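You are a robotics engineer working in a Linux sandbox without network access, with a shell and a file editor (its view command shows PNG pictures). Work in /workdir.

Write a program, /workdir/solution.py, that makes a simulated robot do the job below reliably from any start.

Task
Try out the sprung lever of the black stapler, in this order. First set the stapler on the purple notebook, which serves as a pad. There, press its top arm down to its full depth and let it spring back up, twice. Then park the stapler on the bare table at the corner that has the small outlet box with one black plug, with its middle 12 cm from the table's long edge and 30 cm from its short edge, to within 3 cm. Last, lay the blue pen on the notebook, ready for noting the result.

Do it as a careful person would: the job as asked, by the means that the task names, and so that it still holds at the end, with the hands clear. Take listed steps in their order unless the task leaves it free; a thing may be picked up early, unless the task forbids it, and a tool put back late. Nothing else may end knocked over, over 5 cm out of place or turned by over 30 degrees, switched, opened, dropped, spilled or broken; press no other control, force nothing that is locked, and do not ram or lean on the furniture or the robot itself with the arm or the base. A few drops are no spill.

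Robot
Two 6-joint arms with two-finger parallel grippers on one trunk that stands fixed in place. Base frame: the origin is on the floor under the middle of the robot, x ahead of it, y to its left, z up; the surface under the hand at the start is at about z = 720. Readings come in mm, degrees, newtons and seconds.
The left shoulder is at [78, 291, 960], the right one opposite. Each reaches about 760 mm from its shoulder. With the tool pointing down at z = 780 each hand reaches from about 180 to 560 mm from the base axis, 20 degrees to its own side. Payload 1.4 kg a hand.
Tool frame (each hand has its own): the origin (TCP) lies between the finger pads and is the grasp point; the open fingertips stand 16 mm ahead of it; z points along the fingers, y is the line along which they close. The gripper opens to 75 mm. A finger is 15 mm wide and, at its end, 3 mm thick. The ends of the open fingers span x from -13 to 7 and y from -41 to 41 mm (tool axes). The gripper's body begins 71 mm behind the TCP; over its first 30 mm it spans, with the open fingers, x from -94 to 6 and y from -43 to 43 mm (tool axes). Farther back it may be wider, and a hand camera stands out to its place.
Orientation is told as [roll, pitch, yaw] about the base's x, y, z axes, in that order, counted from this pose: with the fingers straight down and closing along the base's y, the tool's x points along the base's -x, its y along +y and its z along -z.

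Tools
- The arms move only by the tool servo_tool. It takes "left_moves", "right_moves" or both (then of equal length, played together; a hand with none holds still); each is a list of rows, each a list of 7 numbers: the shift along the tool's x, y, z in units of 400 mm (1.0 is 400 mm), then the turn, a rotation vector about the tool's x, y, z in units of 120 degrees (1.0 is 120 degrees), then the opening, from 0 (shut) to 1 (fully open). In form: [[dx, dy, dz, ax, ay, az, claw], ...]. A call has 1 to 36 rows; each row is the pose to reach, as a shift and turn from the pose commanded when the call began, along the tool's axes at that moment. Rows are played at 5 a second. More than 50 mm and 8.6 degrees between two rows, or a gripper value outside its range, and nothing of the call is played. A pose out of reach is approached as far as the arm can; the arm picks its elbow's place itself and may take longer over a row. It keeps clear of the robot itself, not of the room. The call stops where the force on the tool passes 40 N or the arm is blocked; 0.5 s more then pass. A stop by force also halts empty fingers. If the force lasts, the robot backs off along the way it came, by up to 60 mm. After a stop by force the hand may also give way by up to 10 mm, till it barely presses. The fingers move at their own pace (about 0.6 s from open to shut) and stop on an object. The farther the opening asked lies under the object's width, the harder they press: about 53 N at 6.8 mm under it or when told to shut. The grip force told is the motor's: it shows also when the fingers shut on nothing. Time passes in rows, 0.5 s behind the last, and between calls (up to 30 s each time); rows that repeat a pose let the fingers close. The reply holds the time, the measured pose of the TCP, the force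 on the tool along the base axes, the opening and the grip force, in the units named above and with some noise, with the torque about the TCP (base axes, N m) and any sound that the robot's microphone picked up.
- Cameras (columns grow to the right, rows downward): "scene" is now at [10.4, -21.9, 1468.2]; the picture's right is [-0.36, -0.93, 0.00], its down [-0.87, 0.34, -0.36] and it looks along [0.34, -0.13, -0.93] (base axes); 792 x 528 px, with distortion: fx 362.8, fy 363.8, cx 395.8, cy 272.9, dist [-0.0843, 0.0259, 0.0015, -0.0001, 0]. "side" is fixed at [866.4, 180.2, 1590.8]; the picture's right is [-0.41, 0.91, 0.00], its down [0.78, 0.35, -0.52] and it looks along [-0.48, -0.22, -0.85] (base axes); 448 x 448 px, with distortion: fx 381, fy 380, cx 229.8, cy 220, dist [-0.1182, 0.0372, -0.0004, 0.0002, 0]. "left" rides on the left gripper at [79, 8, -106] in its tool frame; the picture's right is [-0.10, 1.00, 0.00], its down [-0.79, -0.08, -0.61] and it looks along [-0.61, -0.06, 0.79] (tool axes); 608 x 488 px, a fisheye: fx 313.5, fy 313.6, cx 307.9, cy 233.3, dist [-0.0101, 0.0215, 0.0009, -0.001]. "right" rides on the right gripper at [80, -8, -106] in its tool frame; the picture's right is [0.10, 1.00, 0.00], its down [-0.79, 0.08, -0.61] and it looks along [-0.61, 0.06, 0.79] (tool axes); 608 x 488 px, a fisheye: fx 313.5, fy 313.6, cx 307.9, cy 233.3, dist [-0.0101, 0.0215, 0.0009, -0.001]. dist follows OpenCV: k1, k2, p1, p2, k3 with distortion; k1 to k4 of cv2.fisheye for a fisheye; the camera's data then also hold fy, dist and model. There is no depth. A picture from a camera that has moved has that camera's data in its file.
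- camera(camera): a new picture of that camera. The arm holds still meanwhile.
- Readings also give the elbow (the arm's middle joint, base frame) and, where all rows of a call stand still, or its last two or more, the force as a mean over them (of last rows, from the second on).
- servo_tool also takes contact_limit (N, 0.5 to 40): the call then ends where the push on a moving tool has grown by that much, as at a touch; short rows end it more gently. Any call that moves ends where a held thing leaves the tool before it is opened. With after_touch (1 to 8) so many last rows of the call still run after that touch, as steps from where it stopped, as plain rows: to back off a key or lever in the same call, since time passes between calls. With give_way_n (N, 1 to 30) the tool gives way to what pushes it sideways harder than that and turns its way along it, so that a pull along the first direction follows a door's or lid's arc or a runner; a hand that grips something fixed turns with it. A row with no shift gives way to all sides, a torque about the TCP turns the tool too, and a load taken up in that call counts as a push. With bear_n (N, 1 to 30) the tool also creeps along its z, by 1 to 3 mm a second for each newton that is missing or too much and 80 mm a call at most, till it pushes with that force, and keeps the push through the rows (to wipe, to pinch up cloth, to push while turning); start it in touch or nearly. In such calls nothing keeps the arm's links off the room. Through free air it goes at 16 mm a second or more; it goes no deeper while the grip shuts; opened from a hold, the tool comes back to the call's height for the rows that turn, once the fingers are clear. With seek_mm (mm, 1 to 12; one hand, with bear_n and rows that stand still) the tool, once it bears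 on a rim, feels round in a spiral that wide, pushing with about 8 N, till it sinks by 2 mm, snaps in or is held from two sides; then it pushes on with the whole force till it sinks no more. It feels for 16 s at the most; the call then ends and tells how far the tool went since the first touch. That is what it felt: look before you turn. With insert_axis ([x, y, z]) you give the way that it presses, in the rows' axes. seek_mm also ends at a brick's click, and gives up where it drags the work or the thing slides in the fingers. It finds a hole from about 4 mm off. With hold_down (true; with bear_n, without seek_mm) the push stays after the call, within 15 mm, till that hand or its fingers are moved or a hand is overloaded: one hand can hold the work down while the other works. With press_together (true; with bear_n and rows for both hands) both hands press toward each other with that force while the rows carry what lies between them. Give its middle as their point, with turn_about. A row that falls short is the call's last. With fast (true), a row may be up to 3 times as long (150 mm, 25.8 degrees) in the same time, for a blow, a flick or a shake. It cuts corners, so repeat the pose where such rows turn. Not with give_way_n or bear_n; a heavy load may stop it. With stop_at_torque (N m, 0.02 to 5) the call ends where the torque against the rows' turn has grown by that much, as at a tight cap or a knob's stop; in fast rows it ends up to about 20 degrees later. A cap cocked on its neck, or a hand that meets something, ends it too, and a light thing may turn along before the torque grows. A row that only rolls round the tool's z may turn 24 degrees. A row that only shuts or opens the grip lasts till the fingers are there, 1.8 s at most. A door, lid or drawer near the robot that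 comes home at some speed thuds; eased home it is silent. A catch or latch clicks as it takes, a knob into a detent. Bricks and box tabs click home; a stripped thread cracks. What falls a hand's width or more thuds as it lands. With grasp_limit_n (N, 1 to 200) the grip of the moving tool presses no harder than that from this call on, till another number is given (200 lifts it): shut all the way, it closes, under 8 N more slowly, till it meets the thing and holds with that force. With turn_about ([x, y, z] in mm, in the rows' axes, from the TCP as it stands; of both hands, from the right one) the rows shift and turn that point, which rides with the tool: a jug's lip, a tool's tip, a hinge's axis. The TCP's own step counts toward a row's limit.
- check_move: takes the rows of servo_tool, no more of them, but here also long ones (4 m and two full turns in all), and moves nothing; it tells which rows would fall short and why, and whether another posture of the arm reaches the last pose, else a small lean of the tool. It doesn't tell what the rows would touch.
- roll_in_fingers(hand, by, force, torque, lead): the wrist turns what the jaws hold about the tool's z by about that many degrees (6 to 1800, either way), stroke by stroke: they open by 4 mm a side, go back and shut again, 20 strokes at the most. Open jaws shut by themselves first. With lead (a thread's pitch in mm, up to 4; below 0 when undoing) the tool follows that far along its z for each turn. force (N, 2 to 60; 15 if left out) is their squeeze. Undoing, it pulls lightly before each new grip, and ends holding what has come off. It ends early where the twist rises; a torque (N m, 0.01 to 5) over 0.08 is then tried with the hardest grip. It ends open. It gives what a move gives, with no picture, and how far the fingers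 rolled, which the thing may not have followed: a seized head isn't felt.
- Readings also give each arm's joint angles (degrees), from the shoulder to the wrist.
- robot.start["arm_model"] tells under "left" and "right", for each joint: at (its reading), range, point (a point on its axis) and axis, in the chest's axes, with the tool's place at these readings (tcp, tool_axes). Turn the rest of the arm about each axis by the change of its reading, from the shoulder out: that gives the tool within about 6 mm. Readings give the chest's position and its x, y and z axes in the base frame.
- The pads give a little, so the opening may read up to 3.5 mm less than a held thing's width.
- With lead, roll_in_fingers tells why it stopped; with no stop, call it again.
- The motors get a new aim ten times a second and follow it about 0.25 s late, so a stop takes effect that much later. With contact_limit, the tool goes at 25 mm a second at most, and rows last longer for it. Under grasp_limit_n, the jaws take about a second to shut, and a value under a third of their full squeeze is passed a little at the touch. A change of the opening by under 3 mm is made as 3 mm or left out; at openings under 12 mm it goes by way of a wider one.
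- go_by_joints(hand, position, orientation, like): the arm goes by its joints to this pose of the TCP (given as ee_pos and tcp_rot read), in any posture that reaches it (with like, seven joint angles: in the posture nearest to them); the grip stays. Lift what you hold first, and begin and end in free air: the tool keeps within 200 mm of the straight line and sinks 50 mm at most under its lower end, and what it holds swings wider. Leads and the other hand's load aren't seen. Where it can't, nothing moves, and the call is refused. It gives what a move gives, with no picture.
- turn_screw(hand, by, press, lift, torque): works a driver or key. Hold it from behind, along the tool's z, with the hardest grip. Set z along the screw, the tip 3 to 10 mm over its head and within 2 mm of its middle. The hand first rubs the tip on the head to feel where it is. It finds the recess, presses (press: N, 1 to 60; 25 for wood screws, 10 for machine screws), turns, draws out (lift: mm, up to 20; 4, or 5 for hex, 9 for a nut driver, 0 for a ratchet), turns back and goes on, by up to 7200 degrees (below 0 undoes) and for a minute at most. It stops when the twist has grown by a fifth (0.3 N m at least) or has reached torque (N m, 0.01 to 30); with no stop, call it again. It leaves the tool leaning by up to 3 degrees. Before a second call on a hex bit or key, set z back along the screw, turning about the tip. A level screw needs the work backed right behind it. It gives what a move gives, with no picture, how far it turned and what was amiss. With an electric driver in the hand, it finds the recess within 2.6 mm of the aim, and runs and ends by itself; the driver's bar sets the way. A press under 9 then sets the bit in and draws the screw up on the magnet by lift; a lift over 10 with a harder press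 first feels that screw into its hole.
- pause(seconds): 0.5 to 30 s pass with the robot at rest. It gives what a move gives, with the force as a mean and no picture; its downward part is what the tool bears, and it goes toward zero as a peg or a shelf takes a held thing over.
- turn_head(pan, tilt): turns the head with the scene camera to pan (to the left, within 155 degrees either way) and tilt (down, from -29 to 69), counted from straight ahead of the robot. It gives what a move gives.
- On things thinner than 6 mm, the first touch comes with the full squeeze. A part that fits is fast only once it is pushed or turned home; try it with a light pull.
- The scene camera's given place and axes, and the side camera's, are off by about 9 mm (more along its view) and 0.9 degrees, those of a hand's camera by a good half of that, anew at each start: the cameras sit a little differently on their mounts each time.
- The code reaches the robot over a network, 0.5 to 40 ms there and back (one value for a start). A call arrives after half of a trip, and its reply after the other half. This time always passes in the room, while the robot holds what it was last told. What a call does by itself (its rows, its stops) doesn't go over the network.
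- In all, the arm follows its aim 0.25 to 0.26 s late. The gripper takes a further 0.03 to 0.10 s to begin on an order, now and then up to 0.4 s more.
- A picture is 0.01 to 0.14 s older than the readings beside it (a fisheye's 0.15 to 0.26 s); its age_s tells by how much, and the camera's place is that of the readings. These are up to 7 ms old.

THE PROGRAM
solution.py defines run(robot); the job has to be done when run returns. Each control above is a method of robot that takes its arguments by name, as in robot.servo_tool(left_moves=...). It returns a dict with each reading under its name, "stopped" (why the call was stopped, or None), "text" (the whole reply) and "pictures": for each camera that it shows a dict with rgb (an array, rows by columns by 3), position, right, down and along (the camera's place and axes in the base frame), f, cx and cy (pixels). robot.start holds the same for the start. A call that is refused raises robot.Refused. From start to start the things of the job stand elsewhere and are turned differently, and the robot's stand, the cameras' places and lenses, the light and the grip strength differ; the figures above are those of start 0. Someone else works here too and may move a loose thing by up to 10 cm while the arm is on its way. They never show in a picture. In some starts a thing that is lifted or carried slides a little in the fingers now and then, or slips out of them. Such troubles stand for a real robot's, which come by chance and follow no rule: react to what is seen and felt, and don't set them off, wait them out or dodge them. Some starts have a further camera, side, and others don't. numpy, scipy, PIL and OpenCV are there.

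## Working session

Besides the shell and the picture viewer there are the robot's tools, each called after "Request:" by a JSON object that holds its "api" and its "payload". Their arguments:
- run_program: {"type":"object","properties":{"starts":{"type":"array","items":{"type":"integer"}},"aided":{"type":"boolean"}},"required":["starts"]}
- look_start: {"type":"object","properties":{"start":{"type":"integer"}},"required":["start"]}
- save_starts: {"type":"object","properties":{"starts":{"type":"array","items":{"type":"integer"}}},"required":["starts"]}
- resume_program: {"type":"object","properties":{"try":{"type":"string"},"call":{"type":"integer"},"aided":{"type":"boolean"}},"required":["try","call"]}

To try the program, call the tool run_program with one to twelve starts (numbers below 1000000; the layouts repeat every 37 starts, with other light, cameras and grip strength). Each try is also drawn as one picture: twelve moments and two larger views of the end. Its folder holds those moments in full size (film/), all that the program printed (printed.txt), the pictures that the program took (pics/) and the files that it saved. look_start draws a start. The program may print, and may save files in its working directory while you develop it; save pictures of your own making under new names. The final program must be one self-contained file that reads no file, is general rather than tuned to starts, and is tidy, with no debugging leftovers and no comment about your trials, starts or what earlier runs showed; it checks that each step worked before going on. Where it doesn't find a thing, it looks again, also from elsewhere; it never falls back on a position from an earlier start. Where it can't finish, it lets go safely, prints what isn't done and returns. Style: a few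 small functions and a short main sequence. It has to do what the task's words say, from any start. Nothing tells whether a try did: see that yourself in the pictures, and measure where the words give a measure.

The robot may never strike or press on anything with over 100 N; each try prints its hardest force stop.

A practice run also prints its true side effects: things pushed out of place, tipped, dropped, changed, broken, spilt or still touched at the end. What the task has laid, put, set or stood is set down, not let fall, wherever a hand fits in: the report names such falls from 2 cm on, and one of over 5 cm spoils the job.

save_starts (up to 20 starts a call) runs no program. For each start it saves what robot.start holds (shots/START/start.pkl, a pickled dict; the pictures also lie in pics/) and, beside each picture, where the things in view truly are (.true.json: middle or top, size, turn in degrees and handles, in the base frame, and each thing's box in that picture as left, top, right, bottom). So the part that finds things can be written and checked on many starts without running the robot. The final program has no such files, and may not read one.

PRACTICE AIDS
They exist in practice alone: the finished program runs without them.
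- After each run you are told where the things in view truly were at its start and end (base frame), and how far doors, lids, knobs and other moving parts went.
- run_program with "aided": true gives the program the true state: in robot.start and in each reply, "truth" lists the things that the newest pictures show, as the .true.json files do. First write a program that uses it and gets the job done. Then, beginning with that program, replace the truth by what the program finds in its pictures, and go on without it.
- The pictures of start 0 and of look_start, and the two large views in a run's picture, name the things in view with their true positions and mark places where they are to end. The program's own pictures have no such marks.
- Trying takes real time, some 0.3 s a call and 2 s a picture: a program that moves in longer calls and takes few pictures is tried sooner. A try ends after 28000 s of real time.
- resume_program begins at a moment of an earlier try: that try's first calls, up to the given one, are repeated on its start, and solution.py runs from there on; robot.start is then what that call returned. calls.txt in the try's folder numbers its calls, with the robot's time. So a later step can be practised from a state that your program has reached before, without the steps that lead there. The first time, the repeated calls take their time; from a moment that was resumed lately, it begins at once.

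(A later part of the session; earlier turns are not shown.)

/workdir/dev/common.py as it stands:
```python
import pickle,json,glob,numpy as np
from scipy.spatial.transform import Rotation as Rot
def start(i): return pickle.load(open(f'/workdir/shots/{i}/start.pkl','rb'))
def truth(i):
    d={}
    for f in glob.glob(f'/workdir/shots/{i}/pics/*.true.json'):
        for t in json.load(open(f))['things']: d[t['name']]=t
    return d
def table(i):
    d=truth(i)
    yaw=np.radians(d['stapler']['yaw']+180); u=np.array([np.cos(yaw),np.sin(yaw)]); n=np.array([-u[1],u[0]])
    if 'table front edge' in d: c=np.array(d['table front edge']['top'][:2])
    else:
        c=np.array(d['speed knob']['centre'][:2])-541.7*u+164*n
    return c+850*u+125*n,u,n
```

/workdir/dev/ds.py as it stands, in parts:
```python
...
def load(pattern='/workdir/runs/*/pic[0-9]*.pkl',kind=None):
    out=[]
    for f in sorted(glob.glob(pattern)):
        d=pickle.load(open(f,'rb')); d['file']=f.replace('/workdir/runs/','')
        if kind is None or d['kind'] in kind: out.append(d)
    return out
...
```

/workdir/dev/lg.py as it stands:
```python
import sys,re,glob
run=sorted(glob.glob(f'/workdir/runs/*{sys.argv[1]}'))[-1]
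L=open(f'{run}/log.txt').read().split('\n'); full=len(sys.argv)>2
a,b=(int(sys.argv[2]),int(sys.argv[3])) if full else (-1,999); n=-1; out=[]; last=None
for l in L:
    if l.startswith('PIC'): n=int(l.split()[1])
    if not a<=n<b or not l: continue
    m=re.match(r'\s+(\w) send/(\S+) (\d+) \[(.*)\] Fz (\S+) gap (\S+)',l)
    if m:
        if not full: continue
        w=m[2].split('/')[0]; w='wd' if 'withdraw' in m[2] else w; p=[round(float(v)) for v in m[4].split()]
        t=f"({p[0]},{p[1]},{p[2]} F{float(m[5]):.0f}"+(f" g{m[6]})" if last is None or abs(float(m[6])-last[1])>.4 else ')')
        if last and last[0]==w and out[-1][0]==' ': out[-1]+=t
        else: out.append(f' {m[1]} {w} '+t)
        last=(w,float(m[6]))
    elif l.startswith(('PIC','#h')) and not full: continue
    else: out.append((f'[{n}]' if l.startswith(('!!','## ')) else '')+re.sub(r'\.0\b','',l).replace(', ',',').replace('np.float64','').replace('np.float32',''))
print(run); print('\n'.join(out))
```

Request:
{"api": "run_program", "payload": {"starts": [23,9,10,11]}}

```text
start 23: the program ran to its end; ended at 437 s after 295 calls; force stops 0; side effects: none; picture: runs/016_start23/film.png
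truly, at the start (base frame, mm): stapler middle [556.0, -29.0, 736.0], turned -135.0 degrees; notebook middle [293.0, -195.0, 726.0], turned 33.0 degrees; stapler arm middle [556.0, -30.0, 761.0], turned to -0.0 degrees (shut 0.0, open 9.0); table front edge top [131.0, -357.0, 720.0], turned -135.0 degrees; pen middle [703.0, 201.0, 725.0], turned -100.0 degrees; test probe middle [456.0, -257.0, 726.0], turned -135.0 degrees; printed wheel middle [545.0, -194.0, 760.0], turned to 0.0 degrees (shut 0.0, open 360.0); motor test rig middle [595.0, -143.0, 751.0], turned -135.0 degrees; USB cable middle [554.0, -312.0, 735.0]; long link middle [337.0, -436.0, 728.0], turned -127.0 degrees; speed knob middle [630.0, -90.0, 752.0], turned to 0.0 degrees (shut 0.0, open 270.0); red meter lead middle [406.0, -428.0, 726.0]; USB plug middle [637.0, -209.0, 752.0], turned -141.0 degrees; black meter lead middle [658.0, -176.0, 732.0]; meter dial middle [597.0, -379.0, 755.0], turned to 0.0 degrees (shut 0.0, open 270.0)
truly, at the end (base frame, mm): stapler middle [512.0, 36.0, 736.0], turned -85.0 degrees; notebook middle [293.0, -195.0, 726.0], turned 33.0 degrees; stapler arm middle [512.0, 34.0, 761.0], turned to -0.0 degrees (shut 0.0, open 9.0); table front edge top [131.0, -357.0, 720.0], turned -135.0 degrees; pen middle [283.0, -203.0, 738.0], turned -84.0 degrees; short link middle [211.0, -551.0, 728.0], turned -155.0 degrees; insulated screwdriver middle [185.0, -514.0, 726.0], turned 135.0 degrees; long link middle [337.0, -436.0, 728.0], turned -127.0 degrees; red meter lead middle [406.0, -428.0, 726.0]; space bar middle [465.0, -562.0, 739.0], slid to -0.0 (shut 0.0, open 2.0); enter key middle [373.0, -678.0, 739.0], slid to -0.0 (shut 0.0, open 2.0);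 laptop middle [458.0, -601.0, 729.0], turned -142.0 degrees; circuit board middle [92.0, -643.0, 726.0], turned -130.0 degrees; laptop lid middle [550.0, -720.0, 847.0], turned to 112.1 degrees (shut 0.0, open 130.0); cross screwdriver middle [142.0, -750.0, 735.0], turned -131.0 degrees; solder dispenser middle [219.0, -806.0, 729.0], turned 145.0 degrees
truly, parts that move: stapler arm turns from 0 (shut) to 9 (open) degrees: -0 at the start, -0 to 9 on the way, -0 at the end; printed wheel turns from 0 (shut) to 360 (open) degrees: 0 at the start, 0 to 0 on the way, 0 at the end; speed knob turns from 0 (shut) to 270 (open) degrees: 0 at the start, 0 to 0 on the way, 0 at the end; meter dial turns from 0 (shut) to 270 (open) degrees: 0 at the start, 0 to 0 on the way, 0 at the end; space bar slides from 0 (shut) to 2 (open) mm: -0 at the start, -0 to -0 on the way, -0 at the end; enter key slides from 0 (shut) to 2 (open) mm: -0 at the start, -0 to -0 on the way, -0 at the end; laptop lid turns from 0 (shut) to 130 (open) degrees: 112.1 at the start, 112.1 to 112.1 on the way, 112.1 at the end; test button slides from 0 (shut) to 2 (open) mm: -0 at the start, -0 to -0 on the way, -0 at the end
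Trouble with the step 'park the stapler': the stapler is not where it was expected
Trouble with the step 'lay the pen on the notebook': the pen has moved
Done.

start 9: the program ran to its end; ended at 362 s after 258 calls; force stops 0; side effects: none; picture: runs/016_start9/film.png
truly, at the start (base frame, mm): stapler middle [483.0, 97.0, 736.0], turned -135.0 degrees; notebook middle [352.0, -116.0, 726.0], turned -24.0 degrees; stapler arm middle [482.0, 96.0, 761.0], turned to -0.0 degrees (shut 0.0, open 9.0); table front edge top [166.0, -322.0, 720.0], turned -135.0 degrees; pen middle [510.0, 187.0, 725.0], turned 47.0 degrees; test probe middle [491.0, -222.0, 726.0], turned -135.0 degrees; printed wheel middle [580.0, -158.0, 760.0], turned to 0.0 degrees (shut 0.0, open 360.0); long link middle [373.0, -401.0, 728.0], turned -127.0 degrees; speed knob middle [665.0, -54.0, 752.0], turned to 0.0 degrees (shut 0.0, open 270.0); motor test rig middle [631.0, -107.0, 751.0], turned -135.0 degrees
truly, at the end (base frame, mm): stapler middle [553.0, 76.0, 736.0], turned -145.0 degrees; notebook middle [353.0, -115.0, 726.0], turned -24.0 degrees; stapler arm middle [552.0, 75.0, 761.0], turned to -0.0 degrees (shut 0.0, open 9.0); table front edge top [166.0, -322.0, 720.0], turned -135.0 degrees; pen middle [361.0, -108.0, 737.0], turned 14.0 degrees; short link middle [246.0, -516.0, 728.0], turned -155.0 degrees; insulated screwdriver middle [220.0, -478.0, 726.0], turned 135.0 degrees; enter key middle [409.0, -642.0, 739.0], slid to -0.0 (shut 0.0, open 2.0); long link middle [373.0, -401.0, 728.0], turned -127.0 degrees; circuit board middle [127.0, -608.0, 726.0], turned -130.0 degrees; space bar middle [500.0, -527.0, 739.0], slid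 to -0.0 (shut 0.0, open 2.0); red meter lead middle [442.0, -392.0, 726.0]; laptop middle [493.0, -565.0, 729.0], turned -142.0 degrees; cross screwdriver middle [177.0, -714.0, 735.0], turned -131.0 degrees; solder dispenser middle [255.0, -770.0, 729.0], turned 145.0 degrees; laptop lid middle [585.0, -685.0, 847.0], turned to 112.1 degrees (shut 0.0, open 130.0)
truly, parts that move: stapler arm turns from 0 (shut) to 9 (open) degrees: -0 at the start, -0 to 9 on the way, -0 at the end; printed wheel turns from 0 (shut) to 360 (open) degrees: 0 at the start, 0 to 0 on the way, 0 at the end; speed knob turns from 0 (shut) to 270 (open) degrees: 0 at the start, 0 to 0 on the way, 0 at the end; enter key slides from 0 (shut) to 2 (open) mm: -0 at the start, -0 to -0 on the way, -0 at the end; space bar slides from 0 (shut) to 2 (open) mm: -0 at the start, -0 to -0 on the way, -0 at the end; laptop lid turns from 0 (shut) to 130 (open) degrees: 112.1 at the start, 112.1 to 112.1 on the way, 112.1 at the end; direction switch turns from -25 (shut) to 25 (open) degrees: -0 at the start, -0 to -0 on the way, -0 at the end; test button slides from 0 (shut) to 2 (open) mm: -0 at the start, -0 to -0 on the way, -0 at the end
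Trouble with the step 'lay the pen on the notebook': the fingers did not close on the pen
Done.

start 10: the program ran to its end; ended at 321 s after 240 calls; force stops 0; side effects: none; picture: runs/016_start10/film.png
truly, at the start (base frame, mm): stapler middle [427.0, 96.0, 736.0], turned -135.0 degrees; notebook middle [289.0, -177.0, 726.0], turned -65.0 degrees; stapler arm middle [426.0, 95.0, 761.0], turned to -0.0 degrees (shut 0.0, open 9.0); table front edge top [131.0, -357.0, 720.0], turned -135.0 degrees; pen middle [595.0, 217.0, 725.0], turned 175.0 degrees; printed wheel middle [545.0, -194.0, 760.0], turned to 0.0 degrees (shut 0.0, open 360.0); test probe middle [456.0, -257.0, 726.0], turned -135.0 degrees; motor test rig middle [595.0, -143.0, 751.0], turned -135.0 degrees; speed knob middle [630.0, -90.0, 752.0], turned to 0.0 degrees (shut 0.0, open 270.0); USB plug middle [637.0, -209.0, 752.0], turned -141.0 degrees; USB cable middle [554.0, -312.0, 735.0]; black meter lead middle [658.0, -176.0, 732.0]; long link middle [337.0, -436.0, 728.0], turned -127.0 degrees; red meter lead middle [406.0, -428.0, 726.0]; link wire middle [692.0, -182.0, 731.0], turned -141.0 degrees; link wire middle [692.0, -189.0, 731.0], turned -141.0 degrees
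truly, at the end (base frame, mm): stapler middle [529.0, 47.0, 736.0], turned -83.0 degrees; notebook middle [289.0, -178.0, 726.0], turned -66.0 degrees; stapler arm middle [530.0, 46.0, 761.0], turned to -0.0 degrees (shut 0.0, open 9.0); table front edge top [131.0, -357.0, 720.0], turned -135.0 degrees; pen middle [288.0, -173.0, 739.0], turned 61.0 degrees; short link middle [211.0, -551.0, 728.0], turned -155.0 degrees; insulated screwdriver middle [185.0, -514.0, 726.0], turned 135.0 degrees; long link middle [337.0, -436.0, 728.0], turned -127.0 degrees; enter key middle [373.0, -678.0, 739.0], slid to -0.0 (shut 0.0, open 2.0); space bar middle [465.0, -562.0, 739.0], slid to -0.0 (shut 0.0, open 2.0); red meter lead middle [406.0, -428.0, 726.0]; laptop middle [458.0, -601.0, 729.0], turned -142.0 degrees; circuit board middle [92.0, -643.0, 726.0], turned -130.0 degrees; laptop lid middle [550.0, -720.0, 847.0], turned to 112.1 degrees (shut 0.0, open 130.0); cross screwdriver middle [142.0, -750.0, 735.0], turned -131.0 degrees; solder dispenser middle [219.0, -806.0, 729.0], turned 145.0 degrees
truly, parts that move: stapler arm turns from 0 (shut) to 9 (open) degrees: -0 at the start, -0 to 9 on the way, -0 at the end; printed wheel turns from 0 (shut) to 360 (open) degrees: 0 at the start, 0 to 0 on the way, 0 at the end; speed knob turns from 0 (shut) to 270 (open) degrees: 0 at the start, 0 to 0 on the way, 0 at the end; enter key slides from 0 (shut) to 2 (open) mm: -0 at the start, -0 to -0 on the way, -0 at the end; space bar slides from 0 (shut) to 2 (open) mm: -0 at the start, -0 to -0 on the way, -0 at the end; laptop lid turns from 0 (shut) to 130 (open) degrees: 112.1 at the start, 112.1 to 112.1 on the way, 112.1 at the end; laptop power key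 slides from 0 (shut) to 2 (open) mm: -0 at the start, -0 to -0 on the way, -0 at the end; test button slides from 0 (shut) to 2 (open) mm: -0 at the start, -0 to -0 on the way, -0 at the end
Done.

start 11: the program ran to its end; ended at 440 s after 189 calls; force stops 0; side effects: none; picture: runs/016_start11/film.png
truly, at the start (base frame, mm): stapler middle [508.0, -55.0, 736.0], turned -135.0 degrees; notebook middle [317.0, -250.0, 726.0], turned 83.0 degrees; stapler arm middle [507.0, -56.0, 761.0], turned to -0.0 degrees (shut 0.0, open 9.0); table front edge top [166.0, -392.0, 720.0], turned -135.0 degrees; pen middle [745.0, 151.0, 725.0], turned 177.0 degrees; test probe middle [491.0, -293.0, 726.0], turned -135.0 degrees; printed wheel middle [580.0, -229.0, 760.0], turned to 0.0 degrees (shut 0.0, open 360.0); motor test rig middle [631.0, -178.0, 751.0], turned -135.0 degrees; USB cable middle [590.0, -347.0, 735.0]; speed knob middle [665.0, -125.0, 752.0], turned to 0.0 degrees (shut 0.0, open 270.0); long link middle [373.0, -472.0, 728.0], turned -127.0 degrees; red meter lead middle [442.0, -463.0, 726.0]; USB plug middle [672.0, -244.0, 752.0], turned -141.0 degrees; black meter lead middle [693.0, -212.0, 732.0]; meter dial middle [633.0, -414.0, 755.0], turned to 0.0 degrees (shut 0.0, open 270.0); insulated screwdriver middle [220.0, -549.0, 726.0], turned 135.0 degrees
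truly, at the end (base frame, mm): stapler middle [559.0, 3.0, 736.0], turned -149.0 degrees; notebook middle [318.0, -250.0, 726.0], turned 83.0 degrees; stapler arm middle [557.0, 2.0, 761.0], turned to -0.0 degrees (shut 0.0, open 9.0); table front edge top [166.0, -392.0, 720.0], turned -135.0 degrees; pen middle [745.0, 151.0, 725.0], turned 177.0 degrees; insulated screwdriver middle [220.0, -549.0, 726.0], turned 135.0 degrees; short link middle [246.0, -587.0, 728.0], turned -155.0 degrees; long link middle [373.0, -472.0, 728.0], turned -127.0 degrees; red meter lead middle [442.0, -463.0, 726.0]; space bar middle [500.0, -598.0, 739.0], slid to -0.0 (shut 0.0, open 2.0); enter key middle [409.0, -713.0, 739.0], slid to -0.0 (shut 0.0, open 2.0); circuit board middle [127.0, -679.0, 726.0], turned -130.0 degrees; laptop middle [493.0, -636.0, 729.0], turned -142.0 degrees; cross screwdriver middle [177.0, -785.0, 735.0], turned -131.0 degrees; test probe middle [491.0, -293.0, 726.0], turned -135.0 degrees; laptop lid middle [585.0, -756.0, 847.0], turned to 112.1 degrees (shut 0.0, open 130.0)
truly, parts that move: stapler arm turns from 0 (shut) to 9 (open) degrees: -0 at the start, -0 to 9 on the way, -0 at the end; printed wheel turns from 0 (shut) to 360 (open) degrees: 0 at the start, 0 to 0 on the way, 0 at the end; speed knob turns from 0 (shut) to 270 (open) degrees: 0 at the start, 0 to 0 on the way, 0 at the end; meter dial turns from 0 (shut) to 270 (open) degrees: 0 at the start, 0 to 0 on the way, 0 at the end; space bar slides from 0 (shut) to 2 (open) mm: -0 at the start, -0 to -0 on the way, -0 at the end; enter key slides from 0 (shut) to 2 (open) mm: -0 at the start, -0 to -0 on the way, -0 at the end; laptop lid turns from 0 (shut) to 130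 (open) degrees: 112.1 at the start, 112.1 to 112.1 on the way, 112.1 at the end; direction switch turns from -25 (shut) to 25 (open) degrees: -0 at the start, -0 to -0 on the way, -0 at the end
Trouble with the step 'lay the pen on the notebook': no way found to move the pen
Trouble with the step 'lay the pen on the notebook': no way found to move the pen
Trouble with the step 'lay the pen on the notebook': no way found to move the pen
Trouble with the step 'lay the pen on the notebook': no way found to move the pen
Trouble with the step 'lay the pen on the notebook': no way found to move the pen
Trouble with the step 'lay the pen on the notebook': no way found to move the pen
Trouble with the step 'lay the pen on the notebook': no way found to move the pen
Trouble with the step 'lay the pen on the notebook': no way found to move the pen
Not done: lay the pen on the notebook
```

```bash
cd /workdir/dev; for s in 23 9 11; do python3 lg.py 016_start$s | cut -c1-210 | head -60 | sed 's/np.float64//g'; done | awk 'NR<125'
```

```text
/workdir/runs/016_start23
# survey notebook(283,-187,720 y123)[(0.89)] stapler(548,-23,720 y42)[(0.74),(0.3),(0.35)] pen(696,214,720 y-102)[(0.12),(0.25),(0.4)] park [506.6  43.3] raw [506.6  43.3] [189. 393.] o1 perr 78
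[0]## STEP set the stapler on the notebook presses 0
# plan stapler ('right',[0,31,0,-5],'(283,-187,733 y96)',array([32,32,32,32,43,43,43,43,43,43,43]))
# fit stapler (548,-23,720 y42)->(562,-19,720 y45) s7707 c0.90 [-4.6  4.2  8.6]
# fit stapler (548,-23,720 y-138)->(558,-21,720 y-135) s7311 c0.88 [-6.1  6.3  8.8]
# fit stapler (562,-19,720 y45)->(559,-17,720 y44) s16772 c0.79 [-2.5  3.1 17.3]
# fit stapler (559,-17,720 y44)->(557,-18,720 y44) s24702 c0.71 [-1.1  1.3 15.6]
# fit notebook (283,-187,720 y123)->(284,-187,720 y124) s4523 c0.63 []
# fit notebook (288,-186,720 y130)->(284,-186,720 y125) s4508 c0.63 []
# survey notebook(297,-183,720 y123)[(0.78)] stapler(301,-179,733 y96)[(0.85),(0.31),(0.35)] pen(709,218,720 y-103)[(0.1),(0.25),(0.41)] park [519.8  47.4] raw [506.6  43.4] [189. 387.] o1 perr 315
[18]## STEP press the stapler twice presses 0
# press right [0,18,0,0]
# fit stapler (301,-179,733 y96)->(295,-176,733 y95) s4451 c0.68 [-2.8  1.9  3.4]
# fit stapler (301,-179,733 y-84)->(300,-179,733 y-84) s4114 c0.64 [-4.1 -1.   5.1]
# fit stapler (295,-176,733 y95)->(293,-174,733 y95) s17585 c0.88 [-2.5  1.7  8.4]
# fit stapler (293,-174,733 y95)->(294,-175,733 y95) s16729 c0.86 [-3.1  1.9  8.2]
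# fit stapler (294,-175,733 y95)->(294,-176,733 y94) s16620 c0.85 [-3.8  2.4  8.5]
# survey notebook(291,-180,720 y123)[(0.78)] stapler(297,-175,733 y96)[(0.85),(0.3),(0.35)] pen(708,218,720 y-103)[(0.12),(0.25),(0.41)] park [519.2  47.6] raw [506.5  43.4] [186. 393.] o1 perr 315
[23]## STEP park the stapler presses 2
# plan stapler ('left',[180,31,0,8],'(519,48,720 y96)',array([43,43,43,43,43,43,32,32,32,32,32]))
# fit stapler (297,-175,733 y96)->(291,-206,733 y94) s4922 c0.84 [-1.3  0.6  1.2]
# fit stapler (297,-175,733 y-84)->(292,-214,733 y-87) s4588 c0.82 [-3.8 -0.7 -1.1]
[24]!! first_look the stapler is not where it was expected
# survey notebook(286,-210,720 y124)[(0.78)] stapler(291,-206,733 y96)[(0.85),(0.31),(0.35)] pen(707,212,720 y-102)[(0.11),(0.25),(0.4)] park [518.7  44.9] raw [506.5  43.4] [186. 387.] o1 perr 339
[25]## STEP park the stapler presses 2
# plan stapler ('left',[180,31,0,8],'(519,45,720 y96)',array([43,43,43,43,43,43,43,32,32,32,32,32]))
# fit stapler (291,-206,733 y96)->(292,-206,733 y95) s5815 c0.79 [-2.2  0.2  2.3]
# fit stapler (291,-206,733 y-84)->(292,-211,733 y-85) s5460 c0.78 [-3.8 -0.1 -1.1]
# fit stapler (292,-206,733 y95)->(287,-204,733 y95) s11635 c0.69 [-1.5  0.2  3. ]
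# fit stapler (287,-204,733 y95)->(290,-199,733 y96) s19336 c0.69 [-2.1 -0.9  2.9]
# survey notebook(286,-209,720 y123)[(0.88)] stapler(521,69,720 y94)[(0.77),(0.3),(0.35)] pen(707,212,720 y-103)[(0.12),(0.25),(0.4)] park [518.7  45.1] raw [506.5  43.5] [186. 387.] o1 perr 24
[43]## STEP park the stapler presses 2
# plan stapler ('left',[180,31,0,-5],'(519,45,720 y96)',array([32,32,32]))
# fit stapler (521,69,720 y94)->(512,49,720 y96) s6631 c0.81 [-2.1  0.9  0.9]
# fit stapler (521,69,720 y-86)->(511,42,720 y-84) s6007 c0.78 [-4.7  1.2 -2.8]
# fit stapler (512,49,720 y96)->(512,47,720 y96) s14209 c0.66 [-2.5  0.7  0.4]
# fit stapler (512,47,720 y96)->(513,51,720 y97) s21002 c0.60 [-3.1  0.6 -0.7]
# survey notebook(287,-209,720 y124)[(0.88)] stapler(510,29,720 y94)[(0.76),(0.31),(0.35)] pen(703,204,720 y-103)[(0.13),(0.25),(0.4)] park [512.4  31.5] raw [506.5  43.4] [189. 390.] o1 perr 4
[52]## STEP lay the pen on the notebook presses 2
# plan pen ('left',[132,46,-7,0],'(287,-209,733 y108)',array([32,60,60,86,86,86,86,86,86,86,86,86,86,32,43,43,43,43,43]))
# fit pen (703,204,720 y-103)->(719,203,720 y-100) s1637 c0.82 [ 0.2  0.5 -0.4]
# fit pen (703,204,720 y77)->(720,241,720 y81) s920 c0.58 [0.2 1.2 1. ]
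# fit pen (719,203,720 y-100)->(757,216,720 y-99) s-993 c0.08 [ 2.2  4.1 16.4]
[54]!! next_look the pen has moved
# survey notebook(287,-208,720 y124)[(0.88)] stapler(510,29,720 y94)[(0.77),(0.3),(0.35)] pen(633,230,720 y-105)[(0.49),(0.11),(0.25)] park [513.3  31.7] raw [506.7  43.5] [207. 387.] o1 perr 4
[55]## STEP lay the pen on the notebook presses 2
# plan pen ('left',[36,36,7,0],'(287,-208,733 y-84)',array([32,32,32,86,86,86,86,86,86,86,86,32,43,43,43,43,43,43]))
# fit pen (633,230,720 y-105)->(628,214,720 y-103) s1082 c0.82 [-0.7 -1.9 -5. ]
# fit pen (633,230,720 y75)->(647,247,720 y75) s255 c0.55 [  1.   -5.2 -11.7]
# fit pen (628,214,720 y-103)->(624,216,720 y-106) s3209 c0.82 [ 2.4 -1.4 -4.4]
# fit pen (624,216,720 y-106)->(623,216,720 y-107) s2738 c0.65 [ 2.7  0.  -4.3]
# fit notebook (284,-187,720 y124)->(284,-187,720 y124) s4045 c0.48 []
# fit notebook (291,-192,720 y130)->(285,-186,720 y125) s4015 c0.48 []
# survey notebook(286,-209,720 y123)[(0.86)] stapler(510,28,720 y94)[(0.77),(0.3),(0.35)] pen(277,-218,733 y-85)[(0.79),(0.12),(0.25)] park [513.5  30.9] raw [506.7  43.5] [195. 387.] o1 perr 4
[60]## STEP None presses 2
/workdir/runs/016_start9
# survey notebook(343,-108,720 y64)[(0.94)] stapler(478,104,720 y43)[(0.82),(0.3),(0.32)] pen(506,195,720 y46)[(0.76),(0.21),(0.21)] park [547.   78.7] raw [547.   78.7] [195. 375.] o1 perr 73
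[0]## STEP set the stapler on the notebook presses 0
# plan stapler ('right',[0,31,0,-18],'(343,-108,733 y48)',array([43,43,43,43,43,43,43,43,43,43]))
# fit stapler (478,104,720 y43)->(485,112,720 y46) s6480 c0.88 [-2.9  2.2  2.6]
# fit stapler (478,104,720 y-137)->(481,109,720 y-134) s6184 c0.86 [-4.9  4.1  2.3]
# fit stapler (485,112,720 y46)->(484,108,720 y46) s12353 c0.74 [-2.4  1.7  5.2]
# fit stapler (484,108,720 y46)->(483,107,720 y46) s19482 c0.75 [-0.5  0.5  6.1]
# fit notebook (343,-108,720 y64)->(344,-109,720 y64) s4952 c0.65 []
# fit notebook (345,-108,720 y60)->(345,-108,720 y64) s4950 c0.65 []
# survey notebook(349,-98,720 y64)[(0.83)] stapler(345,-100,733 y46)[(0.84),(0.29),(0.33)] pen(513,204,720 y46)[(0.75),(0.32),(0.24)] park [553.8  87.2] raw [547.2  78.7] [192. 369.] o1 perr 280
[17]## STEP press the stapler twice presses 0
# press right [0,18,0,0]
# fit stapler (345,-100,733 y46)->(352,-106,733 y49) s8296 c0.90 [-2.8  2.  -1.9]
# fit stapler (345,-100,733 y-134)->(348,-109,733 y-131) s7887 c0.88 [-3.9  3.9  0.9]
# fit stapler (352,-106,733 y49)->(350,-106,733 y49) s13380 c0.80 [-2.7  2.1 -0.4]
# fit stapler (350,-106,733 y49)->(352,-108,733 y48) s13468 c0.81 [-2.7  2.6  0. ]
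# fit stapler (352,-108,733 y48)->(353,-107,733 y48) s13464 c0.81 [-2.5  2.7 -0.3]
# survey notebook(356,-104,720 y64)[(0.82)] stapler(355,-104,733 y46)[(0.83),(0.3),(0.33)] pen(513,204,720 y45)[(0.75),(0.3),(0.25)] park [554.2  86.4] raw [547.   78.5] [192. 375.] o1 perr 275
[22]## STEP park the stapler presses 2
# plan stapler ('right',[0,36,0,-5],'(554,86,720 y36)',array([43,43,43,43,43,43,43,43,43,32]))
# fit stapler (355,-104,733 y46)->(356,-106,733 y48) s8034 c0.88 [-2.4  2.8  0.9]
# fit stapler (355,-104,733 y-134)->(352,-110,733 y-131) s7569 c0.86 [-5.1  5.   2. ]
# fit stapler (356,-106,733 y48)->(354,-104,733 y49) s13475 c0.72 [-2.   2.4  3.4]
# fit stapler (354,-104,733 y49)->(353,-105,733 y48) s23987 c0.73 [-0.7  1.3  4.9]
# survey notebook(358,-107,720 y64)[(0.94)] stapler(556,89,720 y32)[(0.81),(0.3),(0.32)] pen(514,203,720 y45)[(0.76),(0.29),(0.25)] park [554.4  86.3] raw [547.   78.6] [192. 375.] o1 perr 3
[38]## STEP lay the pen on the notebook presses 2
# plan pen ('left',[0,25,0,0],'(358,-107,733 y24)',array([32,32,32,86,86,86,86,86,86,43,43,43]))
# fit pen (514,203,720 y45)->(512,184,720 y44) s1581 c0.87 [ 2.8 -1.   0.6]
# fit pen (514,203,720 y-135)->(461,251,720 y-133) s-57 c0.08 [-1.7 -1.1  1. ]
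# fit pen (512,184,720 y44)->(511,182,720 y44) s3235 c0.87 [ 2.5 -2.5  1.6]
# fit pen (511,182,720 y44)->(509,181,720 y45) s3710 c0.85 [ 2.3 -1.9  0.8]
[41]!! pick_up the fingers did not close on the pen
# survey notebook(357,-107,720 y64)[(0.93)] stapler(556,83,720 y32)[(0.81),(0.29),(0.32)] pen(512,189,720 y45)[(0.76),(0.3),(0.26)] park [553.8  80.4] raw [547.1  78.5] [198. 372.] o1 perr 3
[42]## STEP lay the pen on the notebook presses 2
# plan pen ('left',[-12,31,0,0],'(357,-107,733 y12)',array([32,32,32,86,86,86,86,86,86,43,43,43]))
# fit pen (512,189,720 y45)->(510,181,720 y44) s1459 c0.90 [ 1.9 -1.9  2.2]
# fit pen (512,189,720 y-135)->(492,151,720 y-135) s401 c0.59 [-2.3 -1.2 -9.9]
# fit pen (510,181,720 y44)->(509,181,720 y44) s3247 c0.88 [ 2.7 -2.3  1.3]
# fit pen (509,181,720 y44)->(507,181,720 y44) s3440 c0.83 [ 2.2 -1.6  0.2]
# fit notebook (344,-108,720 y64)->(345,-108,720 y64) s4104 c0.55 []
# fit notebook (342,-111,720 y60)->(346,-108,720 y64) s4098 c0.54 []
# survey notebook(357,-106,720 y64)[(0.91)] stapler(555,82,720 y32)[(0.82),(0.29),(0.34)] pen(362,-97,733 y13)[(0.8),(0.3),(0.25)] park [553.3  79.7] raw [546.9  78.8] [192. 423.] o1 perr 3
[47]## STEP None presses 2
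/workdir/runs/016_start11
# survey notebook(334,-221,720 y-6)[(0.93)] stapler(527,-28,720 y43)[(0.76),(0.29),(0.26)] pen(775,183,720 y179)[(0.49),(0.25),(0.18)] park [572.7  34.1] raw [572.7  34.1] [198. 417.] o1 perr 77
[0]## STEP set the stapler on the notebook presses 0
# plan stapler ('right',[0,25,0,-5],'(334,-221,733 y24)',array([32,43,43,43,43,43,43,43,43,43]))
# fit stapler (527,-28,720 y43)->(518,-39,720 y49) s8577 c0.91 [ 1.   2.5 -7.6]
# fit stapler (527,-28,720 y-137)->(512,-44,720 y-131) s8207 c0.89 [-1.4  5.9 -5.9]
# fit stapler (518,-39,720 y49)->(518,-40,720 y49) s11920 c0.70 [ 0.8  2.1 -5.8]
# fit stapler (518,-40,720 y49)->(516,-40,720 y50) s19321 c0.73 [ 1.1  2.4 -4.6]
# fit notebook (334,-221,720 y-6)->(334,-222,720 y-6) s3182 c0.62 []
# fit notebook (342,-222,720 y170)->(333,-222,720 y173) s3186 c0.61 []
# survey notebook(325,-232,720 y-6)[(0.81)] stapler(321,-227,733 y18)[(0.8),(0.29),(0.26)] pen(766,172,720 y179)[(0.48),(0.26),(0.18)] park [563.7  23.4] raw [572.7  34.2] [198. 414.] o1 perr 349
[17]## STEP press the stapler twice presses 0
# press right [25,10,0,0]
# fit stapler (321,-227,733 y18)->(321,-230,733 y25) s9563 c0.93 [ 1.6 -0.4 -6.2]
# fit stapler (321,-227,733 y-162)->(317,-239,733 y-154) s9048 c0.88 [-2.7  1.5 -2.7]
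# fit stapler (321,-230,733 y25)->(321,-233,733 y25) s15469 c0.88 [ 0.7  1.  -6.4]
# fit stapler (321,-233,733 y25)->(322,-232,733 y25) s15424 c0.88 [ 0.8  0.6 -6.4]
# fit stapler (322,-232,733 y25)->(323,-232,733 y25) s15392 c0.88 [ 1.   0.4 -6.5]
# survey notebook(325,-234,720 y-6)[(0.81)] stapler(322,-230,733 y18)[(0.8),(0.29),(0.26)] pen(766,171,720 y179)[(0.48),(0.25),(0.18)] park [563.8  23.1] raw [572.8  34.1] [201. 411.] o1 perr 350
[22]## STEP park the stapler presses 2
# plan stapler ('right',[20,31,8,8],'(564,23,720 y36)',array([43,43,43,43,43,43,43,43,43,32,32,32,32]))
# fit stapler (322,-230,733 y18)->(323,-230,733 y24) s10784 c0.90 [ 2.   1.5 -4.6]
# fit stapler (322,-230,733 y-162)->(320,-242,733 y-154) s9732 c0.82 [-4.1  2.8 -1.5]
# fit stapler (323,-230,733 y24)->(323,-235,733 y25) s19047 c0.70 [ 1.6  1.1 -3.2]
```

```bash
cd /workdir/dev; python3 lg.py 016_start11 | tail -12 | cut -c1-210; python3 lg.py 016_start9 40 46 | cut -c1-400;  python3 lg.py 016_start23 55 60 | cut -c1-400
```

```text
# plan pen None
# plan pen ('left',[240,31,7,18],'(326,-235,733 y132)',array([86,86,86,86,86,86,86,43,43,43,43,43,43,43]))
# plan pen None
# plan pen ('right',[180,25,7,-18],'(326,-235,733 y-180)',array([32,32,32,43,43,43,43,43,43,43,43]))
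# plan pen None
# plan pen ('left',[168,36,-7,0],'(326,-235,733 y144)',array([32,86,86,86,86,86,86,86,86,43,43,43,43,43,43]))
# plan pen None
# plan pen ('right',[0,25,7,18],'(326,-235,733 y-12)',array([86,86,32,32,43,43,43,43,43,43,43]))
# plan pen None
# plan pen ('right',[0,31,0,0],'(326,-235,733 y36)',array([86,86,86,86,43,43,43,43,43,43,43]))
# plan pen None
[48]!! move_thing no way found to move the pen
/workdir/runs/016_start9
PIC 40 left next_look g
# fit pen (512,184,720 y44)->(511,182,720 y44) s3235 c0.87 [ 2.5 -2.5  1.6]
 l move (513,181,765 F-1 g38.1)(510,182,762 F2)
 l sink (510,182,758 F1)(511,182,757 F1)(512,182,756 F2)(512,182,753 F1)(511,183,750 F2)(510,183,746 F2)(510,182,744 F2)(511,182,742 F2)(511,183,740 F1)(511,183,737 F2)(511,183,737 F4)(511,183,737 F4)(511,183,737 F4)(511,183,737 F8)
PIC 41 left next_look g
# fit pen (511,182,720 y44)->(509,181,720 y45) s3710 c0.85 [ 2.3 -1.9  0.8]
 l fingers (511,183,737 F8 g22.3)(503,190,737 F8 g45.9)
[41]!! pick_up the fingers did not close on the pen
 l wd (506,189,839 F-2)(285,524,1002 F-2 g75.0)
PIC 42 scene all_views survey
# survey notebook(357,-107,720 y64)[(0.93)] stapler(556,83,720 y32)[(0.81),(0.29),(0.32)] pen(512,189,720 y45)[(0.76),(0.3),(0.26)] park [553.8  80.4] raw [547.1  78.5] [198. 372.] o1 perr 3
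[42]## STEP lay the pen on the notebook presses 2
# plan pen ('left',[-12,31,0,0],'(357,-107,733 y12)',array([32,32,32,86,86,86,86,86,86,43,43,43]))
 l swing (484,150,864 F2)
 l move (466,157,808 F1)
PIC 43 left first_look g
# fit pen (512,189,720 y45)->(510,181,720 y44) s1459 c0.90 [ 1.9 -1.9  2.2]
# fit pen (512,189,720 y-135)->(492,151,720 y-135) s401 c0.59 [-2.3 -1.2 -9.9]
 l move (508,184,764 F1)(511,181,764 F1)
PIC 44 left next_look g
# fit pen (510,181,720 y44)->(509,181,720 y44) s3247 c0.88 [ 2.7 -2.3  1.3]
 l move (511,180,763 F0 g43.1)
 l sink (509,180,759 F1)(510,180,757 F2)(509,180,753 F2)(509,181,752 F2)(509,180,750 F1)(509,181,747 F2)(508,180,742 F1)(508,180,741 F1)(508,180,739 F2)(508,181,737 F3)(508,180,737 F5)(508,180,737 F6)(508,181,737 F6)(509,181,737 F7)
PIC 45 left next_look g
# fit pen (509,181,720 y44)->(507,181,720 y44) s3440 c0.83 [ 2.2 -1.6  0.2]
 l fingers (510,182,737 F10 g8.4)
 l move (507,183,759 F-2)(508,182,766 F-2)
 l carry (496,154,769 F-2)(482,129,769 F-1)(467,101,824 F-2)(456,72,824 F1)(440,49,824 F0)(425,22,821 F-0)(411,-6,822 F0)(397,-33,824 F0)(384,-60,780 F0)(369,-88,781 F1)(353,-113,778 F1)
 l move (357,-115,779 F1)
/workdir/runs/016_start23
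PIC 55 scene all_views survey
# survey notebook(287,-208,720 y124)[(0.88)] stapler(510,29,720 y94)[(0.77),(0.3),(0.35)] pen(633,230,720 y-105)[(0.49),(0.11),(0.25)] park [513.3  31.7] raw [506.7  43.5] [207. 387.] o1 perr 4
[55]## STEP lay the pen on the notebook presses 2
# plan pen ('left',[36,36,7,0],'(287,-208,733 y-84)',array([32,32,32,86,86,86,86,86,86,86,86,32,43,43,43,43,43,43]))
 l swing (632,282,878 F1 g74.6)
 l move (611,282,807 F0)
PIC 56 left first_look g
# fit pen (633,230,720 y-105)->(628,214,720 y-103) s1082 c0.82 [-0.7 -1.9 -5. ]
# fit pen (633,230,720 y75)->(647,247,720 y75) s255 c0.55 [  1.   -5.2 -11.7]
 l move (629,215,764 F1)
PIC 57 left next_look g
# fit pen (628,214,720 y-103)->(624,216,720 y-106) s3209 c0.82 [ 2.4 -1.4 -4.4]
 l move (621,218,757 F-2 g54.6)(628,215,768 F-1)
 l sink (629,214,766 F0)(628,215,763 F1)(628,215,761 F2)(627,216,758 F1)(626,216,754 F0)(626,216,753 F1)(625,216,749 F2)(626,215,747 F1)(625,216,745 F1)(624,216,742 F3)(624,217,742 F3)(624,217,742 F3)(624,217,741 F4)(624,217,741 F5)
PIC 58 left next_look g
# fit pen (624,216,720 y-106)->(623,216,720 y-107) s2738 c0.65 [ 2.7  0.  -4.3]
 l fingers (626,217,739 F5 g8.6)
 l move (629,217,764 F-1)(622,216,766 F-2)(626,218,773 F-2)
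 l carry (605,188,770 F-1)(586,165,772 F-1)(567,141,826 F-0)(543,112,824 F-1)(525,88,826 F0)(504,64,826 F-1)(483,37,824 F-1)(464,10,826 F-1)(442,-18,826 F-1)(424,-40,826 F-0)(403,-64,772 F0)(383,-95,784 F0)(362,-117,781 F1)(342,-143,781 F1)(321,-172,784 F1)(302,-196,780 F1)(279,-223,783 F1)
 l move (281,-222,783 F-0)
PIC 59 scene check_notebook g
# fit notebook (284,-187,720 y124)->(284,-187,720 y124) s4045 c0.48 []
# fit notebook (291,-192,720 y130)->(285,-186,720 y125) s4015 c0.48 []
 l move (281,-220,767 F1)
 l sink (281,-220,765 F2)(281,-220,764 F2)(280,-220,762 F2)(281,-220,760 F1)(281,-220,760 F2)(281,-221,760 F2)(282,-222,759 F4)(282,-222,759 F3)
 l fingers (282,-223,760 F0 g32.8)
 l wd (282,-220,842 F-3)(281,527,999 F0 g75.0)
```

```bash
cd /workdir/dev; python3 - <<'EOF'
import pickle,cv2,numpy as np
from common import *
ims=[pickle.load(open(f'/workdir/runs/016_start9/v{k:03d}.pkl','rb'))['cam']['rgb'][100:400,130:490] for k in (40,41,45)]
cv2.imwrite('/tmp/a.png',np.hstack(ims)[...,::-1])
for i in range(27):
    d=truth(i);C,u,n=table(i); p=np.array(d['pen']['centre'][:2]); r=p-[78,291]; h=np.radians(d['pen']['yaw']); hv=np.array([np.cos(h),np.sin(h)])
    print(i,p.astype(int),'dist',int(np.linalg.norm(r)),'skew',int(np.degrees(np.arccos(abs(hv@r)/np.linalg.norm(r)))),'edges',int((C-p)@u),int((C-p)@n),end=' | ' if i%2==0 else '\n')
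EOF
```

```text
0 [708 161] dist 643 skew 6 edges 125 116 | 1 [686 204] dist 614 skew 32 edges 60 71
2 [586  56] dist 559 skew 23 edges 186 104 | 3 [613 231] dist 538 skew 56 edges 142 50
4 [677 204] dist 605 skew 34 edges 67 64 | 5 [569 196] dist 500 skew 69 edges 99 44
6 [314 521] dist 329 skew 27 edges 119 93 | 7 [623  97] dist 578 skew 45 edges 130 101
8 [638 134] dist 581 skew 54 edges 94 137 | 9 [510 187] dist 444 skew 60 edges 246 8
10 [595 217] dist 522 skew 3 edges 116 47 | 11 [745 151] dist 681 skew 8 edges 56 150
12 [564  66] dist 535 skew 21 edges 194 81 | 13 [683 157] dist 619 skew 25 edges 46 101
14 [579 185] dist 512 skew 40 edges 149 58 | 15 [665 185] dist 596 skew 52 edges 138 119
16 [592 103] dist 547 skew 32 edges 149 125 | 17 [569 151] dist 510 skew 6 edges 130 76
18 [648 244] dist 571 skew 78 edges 60 115 | 19 [570 127] dist 518 skew 88 edges 147 42
20 [635 239] dist 559 skew 38 edges 121 59 | 21 [634 216] dist 561 skew 13 edges 138 75
22 [680 224] dist 605 skew 48 edges 50 52 | 23 [703 201] dist 631 skew 88 edges 50 134
24 [650 199] dist 579 skew 31 edges 89 98 | 25 [694 195] dist 623 skew 46 edges 111 82
26 [603 170] dist 538 skew 17 edges 142 136 | 
```

View /tmp/a.png

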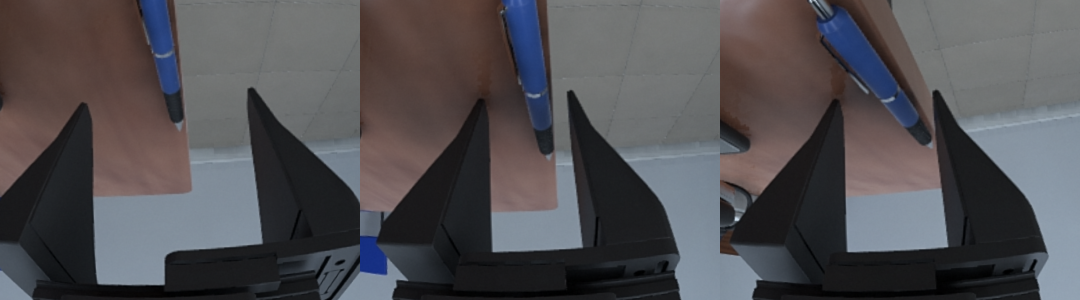

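```bash
cd /workdir/runs/016_start10; ls | grep -v "^v[0-9]" ; ls film | head -20; ls pics | head -5; cat printed.txt; cd /workdir/dev; python3 lg.py 016_start10 | grep -v "# fit" | cut -c1-230
```

```text
calls.txt
film
film.png
log.txt
pics
printed.txt
solution.py
00_0s.png
01_28s.png
02_46s.png
03_67s.png
04_92s.png
05_110s.png
06_138s.png
07_161s.png
08_205s.png
09_247s.png
10_290s.png
11_321s.png
000_left.json
000_left.png
000_right.json
000_right.png
000_scene.json
Done.
/workdir/runs/016_start10
# survey notebook(315,-192,720 y23)[(0.86)] stapler(459,92,720 y44)[(0.73),(0.3),(0.3)] pen(637,215,720 y176)[(0.73),(0.25),(0.17)] park [555.5  41.3] raw [555.5  41.3] [201. 351.] o1 perr 109
[0]## STEP set the stapler on the notebook presses 0
# plan stapler ('right',[0,25,0,-5],'(315,-192,733 y48)',array([32,32,43,43,43,43,43,43,43,43,43,43]))
# survey notebook(289,-194,720 y23)[(0.75)] stapler(287,-208,733 y49)[(0.91),(0.3),(0.31)] pen(611,213,720 y176)[(0.74),(0.27),(0.17)] park [530.   39.7] raw [556.   41.4] [192. 387.] o1 perr 347
[19]## STEP press the stapler twice presses 0
# press right [0,3,0,0]
# survey notebook(293,-179,720 y24)[(0.75)] stapler(290,-194,733 y49)[(0.91),(0.3),(0.31)] pen(612,215,720 y176)[(0.73),(0.27),(0.17)] park [530.3  41.2] raw [556.1  41.3] [198. 393.] o1 perr 336
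[24]## STEP park the stapler presses 2
# plan stapler ('left',[180,36,0,8],'(530,41,720 y96)',array([43,43,43,43,43,43,43,43,32,32,32,32]))
# survey notebook(293,-169,720 y24)[(0.87)] stapler(541,41,720 y96)[(0.81),(0.3),(0.31)] pen(612,217,720 y176)[(0.73),(0.25),(0.16)] park [530.4  42.6] raw [556.   41.5] [198. 390.] o1 perr 10
[42]## STEP lay the pen on the notebook presses 2
# plan pen ('left',[180,31,0,0],'(293,-169,733 y60)',array([32,32,86,86,86,86,86,86,86,32,43,43,43,43,43,43,43]))
# survey notebook(293,-170,720 y24)[(0.84)] stapler(539,41,720 y96)[(0.82),(0.3),(0.31)] pen(288,-164,733 y60)[(0.85),(0.27),(0.17)] park [528.7  42.3] raw [556.1  41.4] [198. 405.] o1 perr 10
[47]## STEP None presses 2
```

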